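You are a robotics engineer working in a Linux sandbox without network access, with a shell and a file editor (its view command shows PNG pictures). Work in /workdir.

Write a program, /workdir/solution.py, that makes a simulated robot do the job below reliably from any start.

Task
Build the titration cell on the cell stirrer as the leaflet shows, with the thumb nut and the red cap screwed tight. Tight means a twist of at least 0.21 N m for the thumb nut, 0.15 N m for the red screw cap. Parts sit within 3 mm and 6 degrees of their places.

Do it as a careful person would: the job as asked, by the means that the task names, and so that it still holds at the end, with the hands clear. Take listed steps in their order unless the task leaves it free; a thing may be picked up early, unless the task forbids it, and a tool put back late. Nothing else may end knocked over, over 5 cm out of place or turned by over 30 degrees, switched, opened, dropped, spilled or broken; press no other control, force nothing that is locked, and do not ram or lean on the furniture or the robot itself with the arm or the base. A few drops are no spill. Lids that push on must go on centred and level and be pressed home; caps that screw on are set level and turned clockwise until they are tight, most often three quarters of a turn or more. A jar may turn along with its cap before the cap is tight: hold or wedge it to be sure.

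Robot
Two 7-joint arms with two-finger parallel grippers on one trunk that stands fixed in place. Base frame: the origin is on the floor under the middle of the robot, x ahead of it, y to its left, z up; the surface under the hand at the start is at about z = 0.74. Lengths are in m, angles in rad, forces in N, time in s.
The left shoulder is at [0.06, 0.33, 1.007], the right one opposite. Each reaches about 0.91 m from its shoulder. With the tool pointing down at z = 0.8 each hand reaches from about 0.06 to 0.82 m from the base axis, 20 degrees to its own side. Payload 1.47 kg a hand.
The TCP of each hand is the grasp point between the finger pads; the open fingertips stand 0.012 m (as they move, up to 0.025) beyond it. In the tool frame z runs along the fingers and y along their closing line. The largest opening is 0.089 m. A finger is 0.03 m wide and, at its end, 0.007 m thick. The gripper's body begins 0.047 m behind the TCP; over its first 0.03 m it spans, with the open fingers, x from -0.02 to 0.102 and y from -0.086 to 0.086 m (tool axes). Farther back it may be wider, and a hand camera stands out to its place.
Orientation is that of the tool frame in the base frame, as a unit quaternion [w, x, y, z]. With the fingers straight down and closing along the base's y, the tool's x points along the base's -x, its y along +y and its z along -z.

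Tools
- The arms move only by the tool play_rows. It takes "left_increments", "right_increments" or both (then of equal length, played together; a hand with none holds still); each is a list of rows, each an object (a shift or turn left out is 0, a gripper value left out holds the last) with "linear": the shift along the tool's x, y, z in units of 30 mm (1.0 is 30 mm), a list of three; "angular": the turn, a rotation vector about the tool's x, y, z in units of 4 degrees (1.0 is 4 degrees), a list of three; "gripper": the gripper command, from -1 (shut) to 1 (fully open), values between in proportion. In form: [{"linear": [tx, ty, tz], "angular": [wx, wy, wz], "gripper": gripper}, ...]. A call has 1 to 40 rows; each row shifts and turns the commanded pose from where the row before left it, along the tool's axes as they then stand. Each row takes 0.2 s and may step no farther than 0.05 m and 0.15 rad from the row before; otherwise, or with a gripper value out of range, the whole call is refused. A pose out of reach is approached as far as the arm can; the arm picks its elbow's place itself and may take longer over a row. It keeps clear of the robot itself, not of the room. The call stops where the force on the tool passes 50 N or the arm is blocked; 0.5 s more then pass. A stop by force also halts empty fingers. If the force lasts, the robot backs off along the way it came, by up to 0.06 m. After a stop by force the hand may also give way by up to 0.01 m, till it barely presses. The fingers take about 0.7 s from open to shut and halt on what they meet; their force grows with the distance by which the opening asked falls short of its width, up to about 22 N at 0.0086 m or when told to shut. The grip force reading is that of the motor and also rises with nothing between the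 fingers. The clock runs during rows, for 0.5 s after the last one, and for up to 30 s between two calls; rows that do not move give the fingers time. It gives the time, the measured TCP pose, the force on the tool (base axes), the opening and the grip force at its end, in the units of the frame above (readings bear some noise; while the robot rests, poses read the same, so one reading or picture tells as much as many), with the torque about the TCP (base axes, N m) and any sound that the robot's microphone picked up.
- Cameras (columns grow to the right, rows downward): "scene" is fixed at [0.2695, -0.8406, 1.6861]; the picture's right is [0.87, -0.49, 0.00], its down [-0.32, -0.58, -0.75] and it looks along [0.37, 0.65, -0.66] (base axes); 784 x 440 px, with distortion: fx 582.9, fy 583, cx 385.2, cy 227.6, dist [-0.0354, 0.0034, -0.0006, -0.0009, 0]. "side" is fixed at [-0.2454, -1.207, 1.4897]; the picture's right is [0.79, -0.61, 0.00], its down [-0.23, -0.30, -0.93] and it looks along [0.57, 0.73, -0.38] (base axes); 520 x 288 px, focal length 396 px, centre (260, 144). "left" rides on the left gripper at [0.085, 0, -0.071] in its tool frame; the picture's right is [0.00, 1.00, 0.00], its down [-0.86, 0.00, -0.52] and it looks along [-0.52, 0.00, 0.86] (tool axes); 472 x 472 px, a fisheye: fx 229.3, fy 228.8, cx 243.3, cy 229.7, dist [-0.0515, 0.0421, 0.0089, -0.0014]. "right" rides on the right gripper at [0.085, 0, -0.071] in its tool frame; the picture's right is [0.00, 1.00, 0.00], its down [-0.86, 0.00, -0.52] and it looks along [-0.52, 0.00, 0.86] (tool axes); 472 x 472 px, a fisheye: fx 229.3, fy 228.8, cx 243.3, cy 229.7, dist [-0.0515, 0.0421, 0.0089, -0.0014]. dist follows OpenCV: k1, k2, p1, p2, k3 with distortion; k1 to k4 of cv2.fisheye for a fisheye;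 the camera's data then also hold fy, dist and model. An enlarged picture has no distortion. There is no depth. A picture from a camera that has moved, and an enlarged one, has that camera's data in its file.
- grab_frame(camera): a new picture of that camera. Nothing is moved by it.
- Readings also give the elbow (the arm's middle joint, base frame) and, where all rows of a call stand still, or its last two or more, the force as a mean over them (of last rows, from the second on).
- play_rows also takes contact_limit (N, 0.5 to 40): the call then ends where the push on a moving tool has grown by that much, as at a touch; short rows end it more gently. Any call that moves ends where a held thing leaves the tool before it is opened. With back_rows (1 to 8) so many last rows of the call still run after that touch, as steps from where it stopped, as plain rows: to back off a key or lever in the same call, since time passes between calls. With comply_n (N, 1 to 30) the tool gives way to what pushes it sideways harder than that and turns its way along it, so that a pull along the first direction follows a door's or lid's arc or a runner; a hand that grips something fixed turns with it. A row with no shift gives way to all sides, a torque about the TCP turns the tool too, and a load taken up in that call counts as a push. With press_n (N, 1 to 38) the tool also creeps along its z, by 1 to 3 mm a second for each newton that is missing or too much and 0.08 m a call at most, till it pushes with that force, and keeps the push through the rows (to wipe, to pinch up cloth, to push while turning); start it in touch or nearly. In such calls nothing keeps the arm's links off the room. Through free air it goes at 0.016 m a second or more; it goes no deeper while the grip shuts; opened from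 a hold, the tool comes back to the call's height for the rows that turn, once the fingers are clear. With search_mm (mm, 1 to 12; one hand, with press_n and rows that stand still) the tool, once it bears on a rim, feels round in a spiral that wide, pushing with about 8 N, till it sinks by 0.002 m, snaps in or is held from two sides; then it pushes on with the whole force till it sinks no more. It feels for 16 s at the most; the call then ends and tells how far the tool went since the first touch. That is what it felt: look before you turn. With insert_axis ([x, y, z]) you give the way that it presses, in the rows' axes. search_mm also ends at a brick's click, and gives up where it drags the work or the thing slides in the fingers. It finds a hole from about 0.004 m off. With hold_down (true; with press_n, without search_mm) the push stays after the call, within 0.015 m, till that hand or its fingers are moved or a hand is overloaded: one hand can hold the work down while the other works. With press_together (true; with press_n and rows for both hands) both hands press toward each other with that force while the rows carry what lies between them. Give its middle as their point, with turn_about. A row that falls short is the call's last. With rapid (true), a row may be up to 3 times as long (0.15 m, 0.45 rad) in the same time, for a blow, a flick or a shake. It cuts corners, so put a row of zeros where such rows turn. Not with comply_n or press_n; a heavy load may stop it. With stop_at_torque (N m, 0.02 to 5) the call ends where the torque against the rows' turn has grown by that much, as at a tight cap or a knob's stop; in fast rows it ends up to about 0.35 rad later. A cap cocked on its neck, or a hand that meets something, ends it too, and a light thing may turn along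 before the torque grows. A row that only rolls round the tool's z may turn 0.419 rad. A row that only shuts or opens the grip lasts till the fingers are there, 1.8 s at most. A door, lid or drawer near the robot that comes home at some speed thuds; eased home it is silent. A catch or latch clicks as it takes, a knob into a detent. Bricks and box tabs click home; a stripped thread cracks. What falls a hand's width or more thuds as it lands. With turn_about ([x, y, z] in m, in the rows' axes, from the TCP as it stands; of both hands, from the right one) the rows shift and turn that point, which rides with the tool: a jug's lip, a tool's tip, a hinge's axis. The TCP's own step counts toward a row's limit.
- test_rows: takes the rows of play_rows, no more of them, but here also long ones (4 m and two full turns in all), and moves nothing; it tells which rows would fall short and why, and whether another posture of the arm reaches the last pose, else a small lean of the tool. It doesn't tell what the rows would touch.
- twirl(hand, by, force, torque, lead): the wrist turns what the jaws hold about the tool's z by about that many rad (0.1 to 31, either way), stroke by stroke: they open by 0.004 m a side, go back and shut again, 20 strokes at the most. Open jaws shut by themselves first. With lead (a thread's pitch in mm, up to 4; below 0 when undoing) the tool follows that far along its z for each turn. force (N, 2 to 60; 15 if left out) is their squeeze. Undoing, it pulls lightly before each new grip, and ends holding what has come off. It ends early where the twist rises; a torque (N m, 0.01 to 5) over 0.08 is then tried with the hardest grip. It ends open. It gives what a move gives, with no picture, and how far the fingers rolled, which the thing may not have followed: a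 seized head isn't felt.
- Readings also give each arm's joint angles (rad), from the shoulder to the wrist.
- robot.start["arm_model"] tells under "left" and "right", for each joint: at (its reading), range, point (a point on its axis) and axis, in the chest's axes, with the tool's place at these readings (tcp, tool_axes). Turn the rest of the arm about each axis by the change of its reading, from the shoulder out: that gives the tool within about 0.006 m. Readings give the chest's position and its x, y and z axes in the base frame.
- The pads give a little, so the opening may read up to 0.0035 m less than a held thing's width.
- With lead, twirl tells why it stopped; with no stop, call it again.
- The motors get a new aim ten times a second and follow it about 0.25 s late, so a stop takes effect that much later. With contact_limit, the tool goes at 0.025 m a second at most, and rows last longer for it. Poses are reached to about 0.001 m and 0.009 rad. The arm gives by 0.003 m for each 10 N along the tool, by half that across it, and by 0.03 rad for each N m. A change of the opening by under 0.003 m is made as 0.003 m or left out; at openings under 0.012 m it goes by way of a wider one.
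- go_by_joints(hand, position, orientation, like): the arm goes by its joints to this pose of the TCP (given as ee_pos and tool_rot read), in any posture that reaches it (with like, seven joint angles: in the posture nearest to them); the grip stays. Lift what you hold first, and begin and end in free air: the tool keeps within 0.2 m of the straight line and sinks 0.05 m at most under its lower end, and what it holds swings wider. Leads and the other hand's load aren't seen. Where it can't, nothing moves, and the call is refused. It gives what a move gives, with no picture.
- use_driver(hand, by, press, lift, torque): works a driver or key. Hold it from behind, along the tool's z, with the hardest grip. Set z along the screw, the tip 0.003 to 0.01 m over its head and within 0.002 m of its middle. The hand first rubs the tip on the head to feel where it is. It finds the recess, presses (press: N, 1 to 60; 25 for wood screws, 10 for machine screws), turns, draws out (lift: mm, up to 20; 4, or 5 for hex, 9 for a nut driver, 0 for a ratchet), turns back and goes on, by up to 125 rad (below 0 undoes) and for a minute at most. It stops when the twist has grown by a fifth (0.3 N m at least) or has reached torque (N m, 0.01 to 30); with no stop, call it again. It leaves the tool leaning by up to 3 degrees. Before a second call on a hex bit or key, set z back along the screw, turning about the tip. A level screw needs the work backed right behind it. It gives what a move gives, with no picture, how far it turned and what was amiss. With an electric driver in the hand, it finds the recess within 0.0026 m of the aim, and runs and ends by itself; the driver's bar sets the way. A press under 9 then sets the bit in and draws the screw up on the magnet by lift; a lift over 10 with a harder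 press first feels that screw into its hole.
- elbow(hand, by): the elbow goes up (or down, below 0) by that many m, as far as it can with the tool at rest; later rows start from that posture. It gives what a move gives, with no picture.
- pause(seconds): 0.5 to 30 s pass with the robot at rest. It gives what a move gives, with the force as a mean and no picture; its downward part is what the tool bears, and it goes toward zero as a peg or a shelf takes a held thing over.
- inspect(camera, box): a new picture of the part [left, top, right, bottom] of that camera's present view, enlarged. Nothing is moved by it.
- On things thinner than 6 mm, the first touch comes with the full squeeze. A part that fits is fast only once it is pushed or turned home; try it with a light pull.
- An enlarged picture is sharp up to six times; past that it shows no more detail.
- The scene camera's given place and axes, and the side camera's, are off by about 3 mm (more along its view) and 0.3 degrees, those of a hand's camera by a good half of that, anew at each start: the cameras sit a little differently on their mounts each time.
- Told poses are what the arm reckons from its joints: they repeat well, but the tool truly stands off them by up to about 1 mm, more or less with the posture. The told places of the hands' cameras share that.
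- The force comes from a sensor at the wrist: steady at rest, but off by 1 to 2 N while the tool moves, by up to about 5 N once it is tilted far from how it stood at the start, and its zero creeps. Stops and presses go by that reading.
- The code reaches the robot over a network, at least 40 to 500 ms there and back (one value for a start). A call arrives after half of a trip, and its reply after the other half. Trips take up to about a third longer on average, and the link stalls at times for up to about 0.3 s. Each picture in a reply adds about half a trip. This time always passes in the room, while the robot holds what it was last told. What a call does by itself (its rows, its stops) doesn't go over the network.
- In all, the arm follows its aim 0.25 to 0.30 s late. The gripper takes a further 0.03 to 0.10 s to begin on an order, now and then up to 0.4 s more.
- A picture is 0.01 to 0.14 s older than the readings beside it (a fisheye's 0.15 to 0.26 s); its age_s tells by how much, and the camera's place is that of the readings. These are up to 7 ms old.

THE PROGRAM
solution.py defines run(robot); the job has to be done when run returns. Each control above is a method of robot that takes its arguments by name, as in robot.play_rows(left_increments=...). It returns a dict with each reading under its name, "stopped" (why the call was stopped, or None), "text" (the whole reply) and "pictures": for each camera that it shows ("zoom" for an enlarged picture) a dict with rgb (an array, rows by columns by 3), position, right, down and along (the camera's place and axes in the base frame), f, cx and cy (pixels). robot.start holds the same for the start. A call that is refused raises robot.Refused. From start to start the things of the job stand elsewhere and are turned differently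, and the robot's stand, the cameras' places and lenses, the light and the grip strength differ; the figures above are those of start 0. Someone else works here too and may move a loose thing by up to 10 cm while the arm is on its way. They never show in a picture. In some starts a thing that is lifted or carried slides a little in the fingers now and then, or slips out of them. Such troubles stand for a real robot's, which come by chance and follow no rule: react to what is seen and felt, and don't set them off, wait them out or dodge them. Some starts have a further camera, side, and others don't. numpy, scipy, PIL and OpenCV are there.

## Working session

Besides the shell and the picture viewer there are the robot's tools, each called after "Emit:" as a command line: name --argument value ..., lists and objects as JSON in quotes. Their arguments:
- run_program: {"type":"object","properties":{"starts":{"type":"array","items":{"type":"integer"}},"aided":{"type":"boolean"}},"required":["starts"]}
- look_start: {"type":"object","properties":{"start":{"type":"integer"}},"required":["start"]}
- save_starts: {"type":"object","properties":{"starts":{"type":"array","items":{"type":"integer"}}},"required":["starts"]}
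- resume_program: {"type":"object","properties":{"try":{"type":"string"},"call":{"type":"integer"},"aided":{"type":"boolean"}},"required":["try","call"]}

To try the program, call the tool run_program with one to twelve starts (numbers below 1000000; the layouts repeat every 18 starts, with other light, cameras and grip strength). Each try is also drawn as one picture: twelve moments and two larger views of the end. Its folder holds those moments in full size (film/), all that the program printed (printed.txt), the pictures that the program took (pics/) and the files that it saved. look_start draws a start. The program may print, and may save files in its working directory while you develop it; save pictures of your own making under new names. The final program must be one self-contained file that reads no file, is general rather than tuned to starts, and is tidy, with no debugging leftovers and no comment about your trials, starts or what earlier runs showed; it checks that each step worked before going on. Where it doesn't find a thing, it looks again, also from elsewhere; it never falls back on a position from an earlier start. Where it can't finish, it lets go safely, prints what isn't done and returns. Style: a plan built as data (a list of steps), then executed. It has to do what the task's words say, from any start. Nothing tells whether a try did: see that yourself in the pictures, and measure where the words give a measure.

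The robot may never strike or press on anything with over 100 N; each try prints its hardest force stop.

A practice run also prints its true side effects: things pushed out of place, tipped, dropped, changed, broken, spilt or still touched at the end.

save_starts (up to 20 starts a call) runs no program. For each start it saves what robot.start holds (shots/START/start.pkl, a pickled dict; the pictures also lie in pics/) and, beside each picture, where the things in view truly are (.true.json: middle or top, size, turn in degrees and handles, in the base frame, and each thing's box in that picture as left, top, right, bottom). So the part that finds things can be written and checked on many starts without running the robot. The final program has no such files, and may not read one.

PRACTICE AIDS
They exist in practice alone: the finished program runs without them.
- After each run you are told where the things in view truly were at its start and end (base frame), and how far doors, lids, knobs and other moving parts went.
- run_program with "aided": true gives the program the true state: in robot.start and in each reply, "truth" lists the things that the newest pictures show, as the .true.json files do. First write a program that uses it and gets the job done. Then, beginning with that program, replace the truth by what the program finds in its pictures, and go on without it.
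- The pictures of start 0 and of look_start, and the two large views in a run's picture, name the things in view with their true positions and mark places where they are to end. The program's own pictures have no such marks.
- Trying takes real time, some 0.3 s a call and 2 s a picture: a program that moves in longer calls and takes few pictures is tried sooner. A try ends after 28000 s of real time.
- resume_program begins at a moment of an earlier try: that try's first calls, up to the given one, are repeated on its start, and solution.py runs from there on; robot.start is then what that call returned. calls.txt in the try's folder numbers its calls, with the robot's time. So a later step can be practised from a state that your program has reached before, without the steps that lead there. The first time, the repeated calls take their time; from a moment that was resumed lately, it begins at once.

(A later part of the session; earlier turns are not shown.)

```bash
cd /workdir; cat src/g_steps.py harness.py
```

```text
# ---------------------------------------------------------------- the steps

@dataclass(frozen=True)
class Fit:
    """Takes a part and sets it into or onto its base."""
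    part: str
    base: str
    seat: tuple             # where its foot comes to rest, in the base's frame
    depth: float            # how far it goes in
    key: tuple = (0, 0)     # the point of it that has to enter first

    def __str__(self):
        return f"fit the {self.part}"

    def fetch(self, job, height=0.0):
        """Takes the part and sights its base; gives the arm, and its tool's goal for a height over the seat."""
        def target():
            return job.where[self.base] @ pose_of(MM * np.array(self.seat) + height * UP)

        arm, last = job.take(self.part, target, self.depth * MM)
        job.sight(arm, self.base, lambda: job.room.above(arm, lift(self.depth * MM) @ target() @ last))
        key, in_hand = MM * np.r_[self.key, 0][None], arm.load.in_hand
        goal = target() @ (last if arm.load.kind.round else inverse(in_hand))
        goal[:3, 3] += (carry(target(), key) - carry(goal @ in_hand, key))[0]
        return arm, goal

    def __call__(self, job):
        arm, goal = self.fetch(job)
        # a part that has slid in the fingers is home while the tool is still short of its goal
        if job.lower(arm, goal, self.depth * MM) > np.clip(self.depth - 3, 1.5, 6) * MM:
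            raise Trouble(f"the {self.part} does not go in")
        seat = job.where[self.base] @ pose_of(MM * np.array(self.seat))
        job.let_go(arm, seat, self.base)
        for height in (0.0, 0.05):
            job.go(arm, job.room.vantage(arm, lift(height) @ arm.aim, self.part))
            pose = job.measure(arm, self.part)
            if pose is not None and norm(pose[:3, 3] - seat[:3, 3]) < 3.5 * MM:
                return
        raise Trouble(f"the {self.part} is not seen in its place")


@dataclass(frozen=True)
class Drop(Fit):
    """Takes a part as deep into its base as the fingers go, and lets go of it there."""
    fall: float = 0

    def __call__(self, job):
        arm, goal = self.fetch(job, self.fall * MM)
        job.go(arm, job.room.above(arm, lift(self.depth * MM) @ goal))
        arm.sink_to(goal[2, 3], 4.0)
        job.let_go(arm, job.where[self.base] @ pose_of(MM * np.array(self.seat)), self.base)
        job.go(arm, job.room.vantage(arm, arm.aim, self.part))
        if job.measure(arm, self.part) is None:
            raise Trouble(f"the {self.part} is not seen in the {self.base}")


@dataclass(frozen=True)
class Centre:
    """Draws a part that lies off the middle of its vessel to the middle, with the tip of a rod pressed on it."""
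    part: str
    rod: str
    tolerance: float

    def __str__(self):
        return f"centre the {self.part}"

    def offset(self, job, arm):
        """Where the part lies, from the middle of its vessel, as seen from straight above."""
        vessel = job.room.on[self.part]
        job.go(arm, job.room.vantage(arm, arm.aim, self.part))
        pose = job.measure(arm, self.part) if job.confirm(arm, vessel) else None
        if pose is None:
            raise Trouble(f"the {self.part} is not seen in the {vessel}")
        job.where[self.part] = pose
        return (pose - job.where[vessel])[:3, 3] * (1, 1, 0)

    def __call__(self, job):
        def top():
            return job.where[self.part] @ lift(KINDS[self.part].points[:, 2].max())

        offset = self.offset(job, min(job.arms, key=lambda arm: norm(arm.pose[:3, 3] - top()[:3, 3])))
        if norm(offset) < self.tolerance * MM:
            return
        depth = job.where[job.room.on[self.part]][2, 3] + 0.1 - top()[2, 3]
        arm, last = job.take(self.rod, lambda: pose_of(-offset) @ top(), depth)
        for _ in range(6):
            goal = top() @ last
            goal[:3, 3] += (top() - goal @ arm.load.in_hand)[:3, 3] - 0.4 * offset
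            job.lower(arm, goal, 0.0)
            arm.press_along(-1.1 * offset - MM * offset / norm(offset), 5.0)
            job.rise(arm)
            offset = self.offset(job, arm)
            if norm(offset) < self.tolerance * MM:
                return job.put_back(arm)
        raise Trouble(f"the {self.part} does not come to the middle")


@dataclass(frozen=True)
class Screw:
    """Turns a part that rests on its thread clockwise, stroke by stroke, until it is tight."""
    part: str
    pitch: float
    travel: float           # about how far it goes down
    torque: float           # what counts as tight

    def __str__(self):
        return f"screw the {self.part} tight"

    def tighten(self, arm, pivot, idle, stroke):
        """Turns on in small steps while the twist grows; tells whether the part is then tight."""
        twists = [0.0] * 6
        for _ in range(int(stroke / 0.04)):
            arm.turn(pivot, 0.04)
            arm.rest()
            twists.append(arm.twist(pivot) - idle)
            if twists[-1] > self.torque + 0.08 or (len(twists) > 12 and twists[-1] < twists[-5] + 0.02):
                break
        return np.mean(twists[-2:]) > self.torque + 0.02

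    def __call__(self, job):
        name, where, opening = self.part, job.where, KINDS[self.part].grip.width * MM + TO_TAKE
        lowest = where[name][2, 3] - self.travel * MM
        arm, grasp, stroke = job.room.plan_strokes(name, lift(-self.travel * MM) @ where[name])
        job.make_way_for(arm)
        arm.open_to(opening)
        job.sight(arm, name, lambda: job.room.above(arm, lift(0.03) @ where[name] @ grasp))
        job.go(arm, job.room.above(arm, lift(0.015) @ where[name] @ grasp))
        job.close_on(arm, name, grasp)
        pivot, turned = inverse(grasp)[:3, 3] + 8 * MM * grasp[2, :3], 0.0

        def regrip(angle):
            """Takes a new hold at the start of the stroke; gives the twist that the empty hand reads there."""
            start = where[name] @ grasp
            arm.open_to(opening)
            arm.turn(pivot, -angle)
            arm.swing(start, arm.kinematics.solve(start)[0])
            idle = arm.twist(pivot)
            arm.open_to(0.0)
            if arm.read("width") / MM < KINDS[name].grip.width - 4:
                raise Trouble(f"the fingers did not close on the {name}")
            return idle

        while turned < 2 * np.pi * (self.travel / self.pitch + 2):
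            before = arm.pose
            snug = arm.turn(pivot, stroke, comply_n=1.5, stop_at_torque=0.1)
            motion = arm.pose @ inverse(before)
            angle = -rotvec_of(motion)[2]
            turned += angle
            if angle > 0.45:
                axis = np.linalg.solve(np.eye(2) - spin(-angle)[:2, :2], (arm.pose - spin(-angle) @ before)[:2, 3])
                job.room.found(name, pose_of((*(axis - where[name][:2, 3]) * angle / 4, 0)) @ where[name])
            where[name] = lift(-min(angle * self.pitch * MM / (2 * np.pi), where[name][2, 3] - lowest)) @ where[name]
            idle = regrip(angle)
            if snug or angle < stroke - 0.2:
                before = arm.pose
                if self.tighten(arm, pivot, idle, stroke):
                    arm.open_to(opening - TO_TAKE + TO_LEAVE)
                    return job.rise(arm)
                regrip(-rotvec_of(arm.pose @ inverse(before))[2])
        raise Trouble(f"the {name} does not get tight")


PLAN = [
    Fit("glass", "stirrer", (0, 0, 42), 12),
    Drop("disc", "glass", (0, 0, 4), 48, fall=49),
    Centre("disc", "gas tube", 1.6),
    Fit("lid", "glass", (0, 0, 93), 38, key=POST),
    Fit("thumb nut", "lid", (*POST, 43), 3),
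    Screw("thumb nut", 1.25, 7.7, 0.21),
    Fit("septum", "lid", (*NECK, 34), 7),
    Fit("red cap", "lid", (*NECK, 38), 11),
    Screw("red cap", 3.0, 7.0, 0.15),
    Fit("right sleeve", "lid", (*RIGHT_PORT, 7), 12),
    Fit("left sleeve", "lid", (*LEFT_PORT, 7), 12),
    Fit("wide sleeve", "lid", (*WIDE_PORT, 7), 12),
    Fit("black electrode", "left sleeve", (0, 0, -43), 64),
    Fit("gas tube", "right sleeve", (0, 0, -43), 64),
    Fit("generator", "wide sleeve", (0, 0, -43), 64),
    Fit("drying tube", "generator", (0, 0, 78), 12),
]
TRIES = 4


def attempt(job, step):
    """Does a step, starting it afresh after each trouble."""
    for remaining in reversed(range(TRIES)):
        try:
            return step(job)
        except Trouble:
            job.recover()
            if not remaining:
                raise


def run(robot):
    job, steps = Job(robot), list(PLAN)
    try:
        job.find_kit()
        while steps:
            attempt(job, steps[0])
            steps.pop(0)
    except Trouble as trouble:
        print(f"Stopped: {trouble}. Not done: {'; '.join(map(str, steps))}.")
    for arm in job.arms:
        job.park(arm)


# ======== development harness (not part of the final program)
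import pickle as _pk, time as _tm, traceback as _tb, sys as _sys
TN={'stirrer':'cell stirrer','rack':'electrode holder','leaflet':'cell leaflet','glass':'glass cell body','disc':'stirring disc','lid':'cell lid','thumb nut':'thumb nut','red cap':'red screw cap','generator':'generator electrode','septum':'rubber septum','wide sleeve':'wide joint sleeve','left sleeve':'narrow joint sleeve','right sleeve':'narrow joint sleeve','black electrode':'black indicator electrode','gas tube':'gas inlet tube','drying tube':'orange drying tube'}
_LOG=open('log.txt','w'); _PICS=[]; _S={'job':None,'n':0,'truth':None}
def _log(*a): print(*a,file=_LOG,flush=True)
def _r(x,n=1): return np.round(np.asarray(x,float),n).tolist()
def _tpose(t,name):
    p=pose_of([t['centre'][0],t['centre'][1],t['foot_top_z'][0]])@spin(np.radians(t['yaw']))
    return p@pose_of((0,-0.018,0)) if name in('lid','stirrer') else p
def _vs(name,pose,truth=None):
    ts=[t for t in (truth or _S['truth'] or []) if t['name']==TN[name]]
    if not ts or pose is None: return ''
    t=min(ts,key=lambda t:norm(_tpose(t,name)[:3,3]-pose[:3,3])); q=_tpose(t,name)
    return f"err {_r((pose-q)[:3,3]*1e3)} tilt {t['tilt']}"+('' if KINDS[name].round else f" yaw {np.degrees(rotvec_of(inverse(q)@pose)[2]):.1f}")
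class _Spy:
    def __init__(s,r): s.r=r; s.start=r.start; s.Refused=r.Refused
    def __getattr__(s,k):
        def f(**a):
            _S['n']+=1
            try: r=getattr(s.r,k)(**a)
            except s.Refused as e: _log('  REFUSED',k,e); raise
            h=a.get('hand') or a.get('camera') or ('left' if 'left_increments' in a else 'right' if 'right_increments' in a else _S.get('h','left')); _S['h']=h
            if k in('inspect','grab_frame'):
                _S['truth']=r.get('truth'); j=_S['job']; arm=[x for x in j.arms if x.side==h][0]
                arm.readings.update(r); p=r['pictures']['zoom' if k=='inspect' else h]
                _PICS.append(dict({x:v for x,v in p.items() if x!='rgb'},png=cv2.imencode('.png',p['rgb'])[1] if 0 else None,n=_S['n'],side=h,tool=arm.pose,width=float(arm.read('width')),truth=r.get('truth'),where=dict(j.where),load=arm.load and arm.load.name,in_hand=arm.load and arm.load.in_hand,on=dict(j.room.on),cam=arm.camera_error,white=arm.white,why=[f.name for f in _tb.extract_stack()[-7:-1]],step=_S.get('step')))
            else:
                rows=a.get(h+'_increments') or []
                o={x[:5]:v for x,v in a.items() if x in('contact_limit','press_n','stop_at_torque','force','torque','by','search_mm')}
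                if rows and 'gripper' in rows[0]: o['grip']=round((rows[0]['gripper']+1)*44.5,1)
                extra=' | '.join(l for l in r['text'].split('\n') if l and not l.startswith(('left_','right_','chest','time_s','left joints','right joints','stops so','stopped')))
                _log(f"  {_S['n']} t{r['time_s']:.0f} {h[0]} {k[:4]}{len(rows) or ''} {o or ''} p{_r(np.array(r[h+'_ee_pos'])*1e3)} d{_r((np.array(r[h+'_ee_pos'])-[x for x in _S['job'].arms if x.side==h][0].aim[:3,3])*1e3) if k!='go_by_joints' else ''} F{_r(r[h+'_wrist_force'])} T{_r(r[h+'_wrist_torque'],2)} w{r[h+'_width']*1e3:.1f}/{r[h+'_finger_force']:.0f} j3 {r[h+'_joint angles'][2]:.2f}",('STOP '+r['stopped'][:110]) if r['stopped'] else '',extra[:200])
            return r
        return f
def _wrap(cls,name,after):
    f=getattr(cls,name)
    def g(*a,**k):
        t=_tm.process_time()
        try: r=f(*a,**k)
        except Trouble as e: _log('!',name,'Trouble:',e); raise
        after(r,_tm.process_time()-t,*a); return r
    setattr(cls,name,g)
def _desc(g): return f"lean {np.degrees(np.arcsin(np.clip(g[2,0],-1,1))):.0f} head {np.degrees(np.arctan2(g[1,0],g[0,0])):.0f} p{_r(g[:3,3]*1e3)}"
_refine=refine
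def refine(*a,**k):
    r=_refine(*a,**k); _S['fit']=r; return r
_likeness=likeness
def likeness(*a,**k):
    r=_likeness(*a,**k); _S['like']=r[0]; return r
_cheapest=cheapest
def cheapest(options,c):
    _S['cost']=min(o[0] for o in options); return _cheapest(options,c)
_wrap(Job,'measure',lambda r,t,j,arm,name,*a:_log(f"> {_S['n']} measure {name} score {_S['fit'][1]:.2f}/{_S['like']:.2f} moved {_r((_S['fit'][0]-j.where[name])[:2,3]*1e3)} head {np.degrees(np.arctan2(arm.pose[1,0],arm.pose[0,0])):.0f}",_vs(name,_S['fit'][0]),'| hold '+_vs(arm.load.name,arm.pose@arm.load.in_hand) if arm.load else ''))
_wrap(Arm,'sight_fingers',lambda r,t,arm:_log(f"> {_S['n']} fingers {arm.side} {_r(r[0]*1e3,2)} {r[1]:.2f}"))
_wrap(Job,'lower',lambda r,t,j,arm,*a:_log(f"> {_S['n']} lower short {r*1e3:.1f}"))
_wrap(Job,'search_again',lambda r,t,j,v,name,*a:_log(f"> {_S['n']} search {name} {r[1]:.2f} moved {_r((r[0]-j.where[name])[:2,3]*1e3,0)} cpu {t:.1f}",_vs(name,r[0])))
_wrap(Job,'recover',lambda r,t,j:_log(f"> {_S['n']} RECOVERED"))
_wrap(Centre,'offset',lambda r,t,*a:_log(f"> {_S['n']} offset {_r(r[:2]*1e3)}"))
_wrap(Arm,'twist',lambda r,t,*a:_log(f"  twist {r:.3f}"))
_wrap(Room,'plan_transfer',lambda r,t,ro,name,*a:_log(f"> plan {name} {r[0].side} cost {_S['cost']:.1f} {_desc(r[1])} -> {_desc(r[2])} cpu {t:.1f}"))
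_wrap(Room,'plan_strokes',lambda r,t,ro,name,*a:_log(f"> strokes {name} {r[0].side} cost {_S['cost']:.1f} {_desc(r[1])} stroke {r[2]:.2f} cpu {t:.1f}"))
_wrap(Room,'route',lambda r,t,*a:t>1.5 and _log(f"> route {len(r)} cpu {t:.1f}"))
_wrap(Job,'seek',lambda r,t,j,arm,name,*a:_log(f"> SEEK {name} {_r(j.where[name][:3,3]*1e3)}",_vs(name,j.where[name])))
for _c in (Fit,Drop,Centre,Screw):
    def _mk(f):
        def g(s,*a,**k):
            _S['step']=str(s); _log('==',s,'call',_S['n'])
            try: return f(s,*a,**k)
            except Trouble as e: _log('!! TROUBLE',_S['n'],e); print('T',_S['n'],str(e)[:60]); raise
        return g
    _c.__call__=_mk(_c.__call__)
_init=Job.__init__
def _i(s,r): _init(s,r); _S['job']=s
Job.__init__=_i
_run=run
def run(robot):
    try: _run(_Spy(robot))
    except Exception as e: _log(_tb.format_exc()); print('EXC',_S.get('step'),repr(e)[:150])
    finally: _pk.dump(_PICS,open('meta.pkl','wb'))
```

Emit:
run_program --starts '[2,4]' --aided true

```text
start 2: the program ran to its end; ended at 29 s after 26 calls; force stops 0; side effects: none; picture: runs/024_start2/film.png
truly, at the start (base frame, m): cell stirrer middle [0.597, 0.02, 0.831], turned -106.0 degrees; glass cell body middle [0.441, 0.115, 0.79], turned 175.0 degrees; stirring disc middle [0.523, -0.131, 0.745], turned -29.0 degrees; cell lid middle [0.661, 0.195, 0.76], turned -76.0 degrees; rubber septum middle [0.638, -0.289, 0.774], turned -77.0 degrees; wide joint sleeve middle [0.61, -0.172, 0.772], turned -77.0 degrees; narrow joint sleeve middle [0.619, -0.211, 0.772], turned -77.0 degrees; narrow joint sleeve middle [0.629, -0.25, 0.772], turned -77.0 degrees; generator electrode middle [0.678, -0.12, 0.785], turned 57.0 degrees; orange drying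 tube middle [0.67, -0.199, 0.793], turned -77.0 degrees; black indicator electrode middle [0.679, -0.238, 0.796], turned -77.0 degrees; gas inlet tube middle [0.688, -0.277, 0.794], turned -77.0 degrees; thumb nut middle [0.547, -0.188, 0.748], turned -61.0 degrees; red screw cap middle [0.382, -0.087, 0.751], turned -180.0 degrees; electrode holder middle [0.649, -0.225, 0.757], turned -77.0 degrees; turntable knob middle [0.5, -0.495, 0.748], turned 90.0 degrees
truly, at the end (base frame, m): cell stirrer middle [0.597, 0.02, 0.831], turned -106.0 degrees; glass cell body middle [0.441, 0.115, 0.79], turned 175.0 degrees; stirring disc middle [0.523, -0.131, 0.745], turned -29.0 degrees; cell lid middle [0.661, 0.195, 0.76], turned -76.0 degrees; rubber septum middle [0.638, -0.289, 0.774], turned -77.0 degrees; wide joint sleeve middle [0.61, -0.172, 0.772], turned -77.0 degrees; narrow joint sleeve middle [0.619, -0.211, 0.772], turned -77.0 degrees; narrow joint sleeve middle [0.629, -0.25, 0.772], turned -77.0 degrees; generator electrode middle [0.678, -0.12, 0.785], turned 57.0 degrees; orange drying tube middle [0.67, -0.199, 0.793], turned -77.0 degrees; black indicator electrode middle [0.679, -0.238, 0.796], turned -77.0 degrees; gas inlet tube middle [0.688, -0.277, 0.794], turned -77.0 degrees; thumb nut middle [0.547, -0.188, 0.748], turned -61.0 degrees; red screw cap middle [0.382, -0.087, 0.751], turned -180.0 degrees
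T 26 the left arm does not reach its goal
T 26 the left arm does not reach its goal
T 26 the left arm does not reach its goal
T 26 the left arm does not reach its goal
Stopped: the left arm does not reach its goal. Not done: fit the glass; fit the disc; centre the disc; fit the lid; fit the thumb nut; screw the thumb nut tight; fit the septum; fit the red cap; screw the red cap tight; fit the right sleeve; fit the left sleeve; fit the wide sleeve; fit the black electrode; fit the gas tube; fit the generator; fit the drying tube.

start 4: the program ran to its end; ended at 352 s after 226 calls; force stops 0; side effects: none; picture: runs/024_start4/film.png
truly, at the start (base frame, m): cell stirrer middle [0.386, -0.149, 0.831], turned 114.0 degrees; glass cell body middle [0.383, 0.099, 0.79], turned 38.0 degrees; stirring disc middle [0.608, 0.143, 0.745], turned 132.0 degrees; cell lid middle [0.469, 0.301, 0.76], turned -99.0 degrees; rubber septum middle [0.565, -0.304, 0.774], turned -99.0 degrees; wide joint sleeve middle [0.582, -0.185, 0.772], turned -99.0 degrees; narrow joint sleeve middle [0.576, -0.225, 0.772], turned -99.0 degrees; narrow joint sleeve middle [0.571, -0.265, 0.772], turned -99.0 degrees; generator electrode middle [0.678, -0.075, 0.785], turned 149.0 degrees; orange drying tube middle [0.628, -0.233, 0.793], turned -99.0 degrees; black indicator electrode middle [0.622, -0.272, 0.796], turned -99.0 degrees; gas inlet tube middle [0.616, -0.312, 0.794], turned -99.0 degrees; thumb nut middle [0.407, -0.036, 0.748], turned 164.0 degrees; red screw cap middle [0.605, 0.025, 0.751], turned -106.0 degrees; electrode holder middle [0.599, -0.249, 0.757], turned -99.0 degrees; turntable knob middle [0.5, -0.495, 0.748], turned 90.0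 degrees
truly, at the end (base frame, m): cell stirrer middle [0.386, -0.149, 0.831], turned 114.0 degrees; glass cell body middle [0.403, -0.141, 0.832], turned 15.0 degrees; stirring disc middle [0.404, -0.14, 0.791], turned 145.0 degrees; cell lid middle [0.449, 0.271, 0.76], turned -145.0 degrees; rubber septum middle [0.565, -0.304, 0.774], turned -99.0 degrees; wide joint sleeve middle [0.582, -0.185, 0.772], turned -99.0 degrees; narrow joint sleeve middle [0.576, -0.225, 0.772], turned -99.0 degrees; narrow joint sleeve middle [0.571, -0.265, 0.772], turned -99.0 degrees; generator electrode middle [0.678, -0.075, 0.785], turned 149.0 degrees; orange drying tube middle [0.628, -0.233, 0.793], turned -99.0 degrees; black indicator electrode middle [0.622, -0.272, 0.796], turned -99.0 degrees; gas inlet tube middle [0.616, -0.312, 0.794], turned -99.0 degrees; thumb nut middle [0.407, -0.036, 0.748], turned 164.0 degrees; red screw cap middle [0.605, 0.025, 0.751], turned -106.0 degrees
T 136 the lid does not go in
T 165 the lid does not go in
T 194 the lid does not go in
T 219 the lid does not go in
Stopped: the lid does not go in. Not done: fit the lid; fit the thumb nut; screw the thumb nut tight; fit the septum; fit the red cap; screw the red cap tight; fit the right sleeve; fit the left sleeve; fit the wide sleeve; fit the black electrode; fit the gas tube; fit the generator; fit the drying tube.
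```

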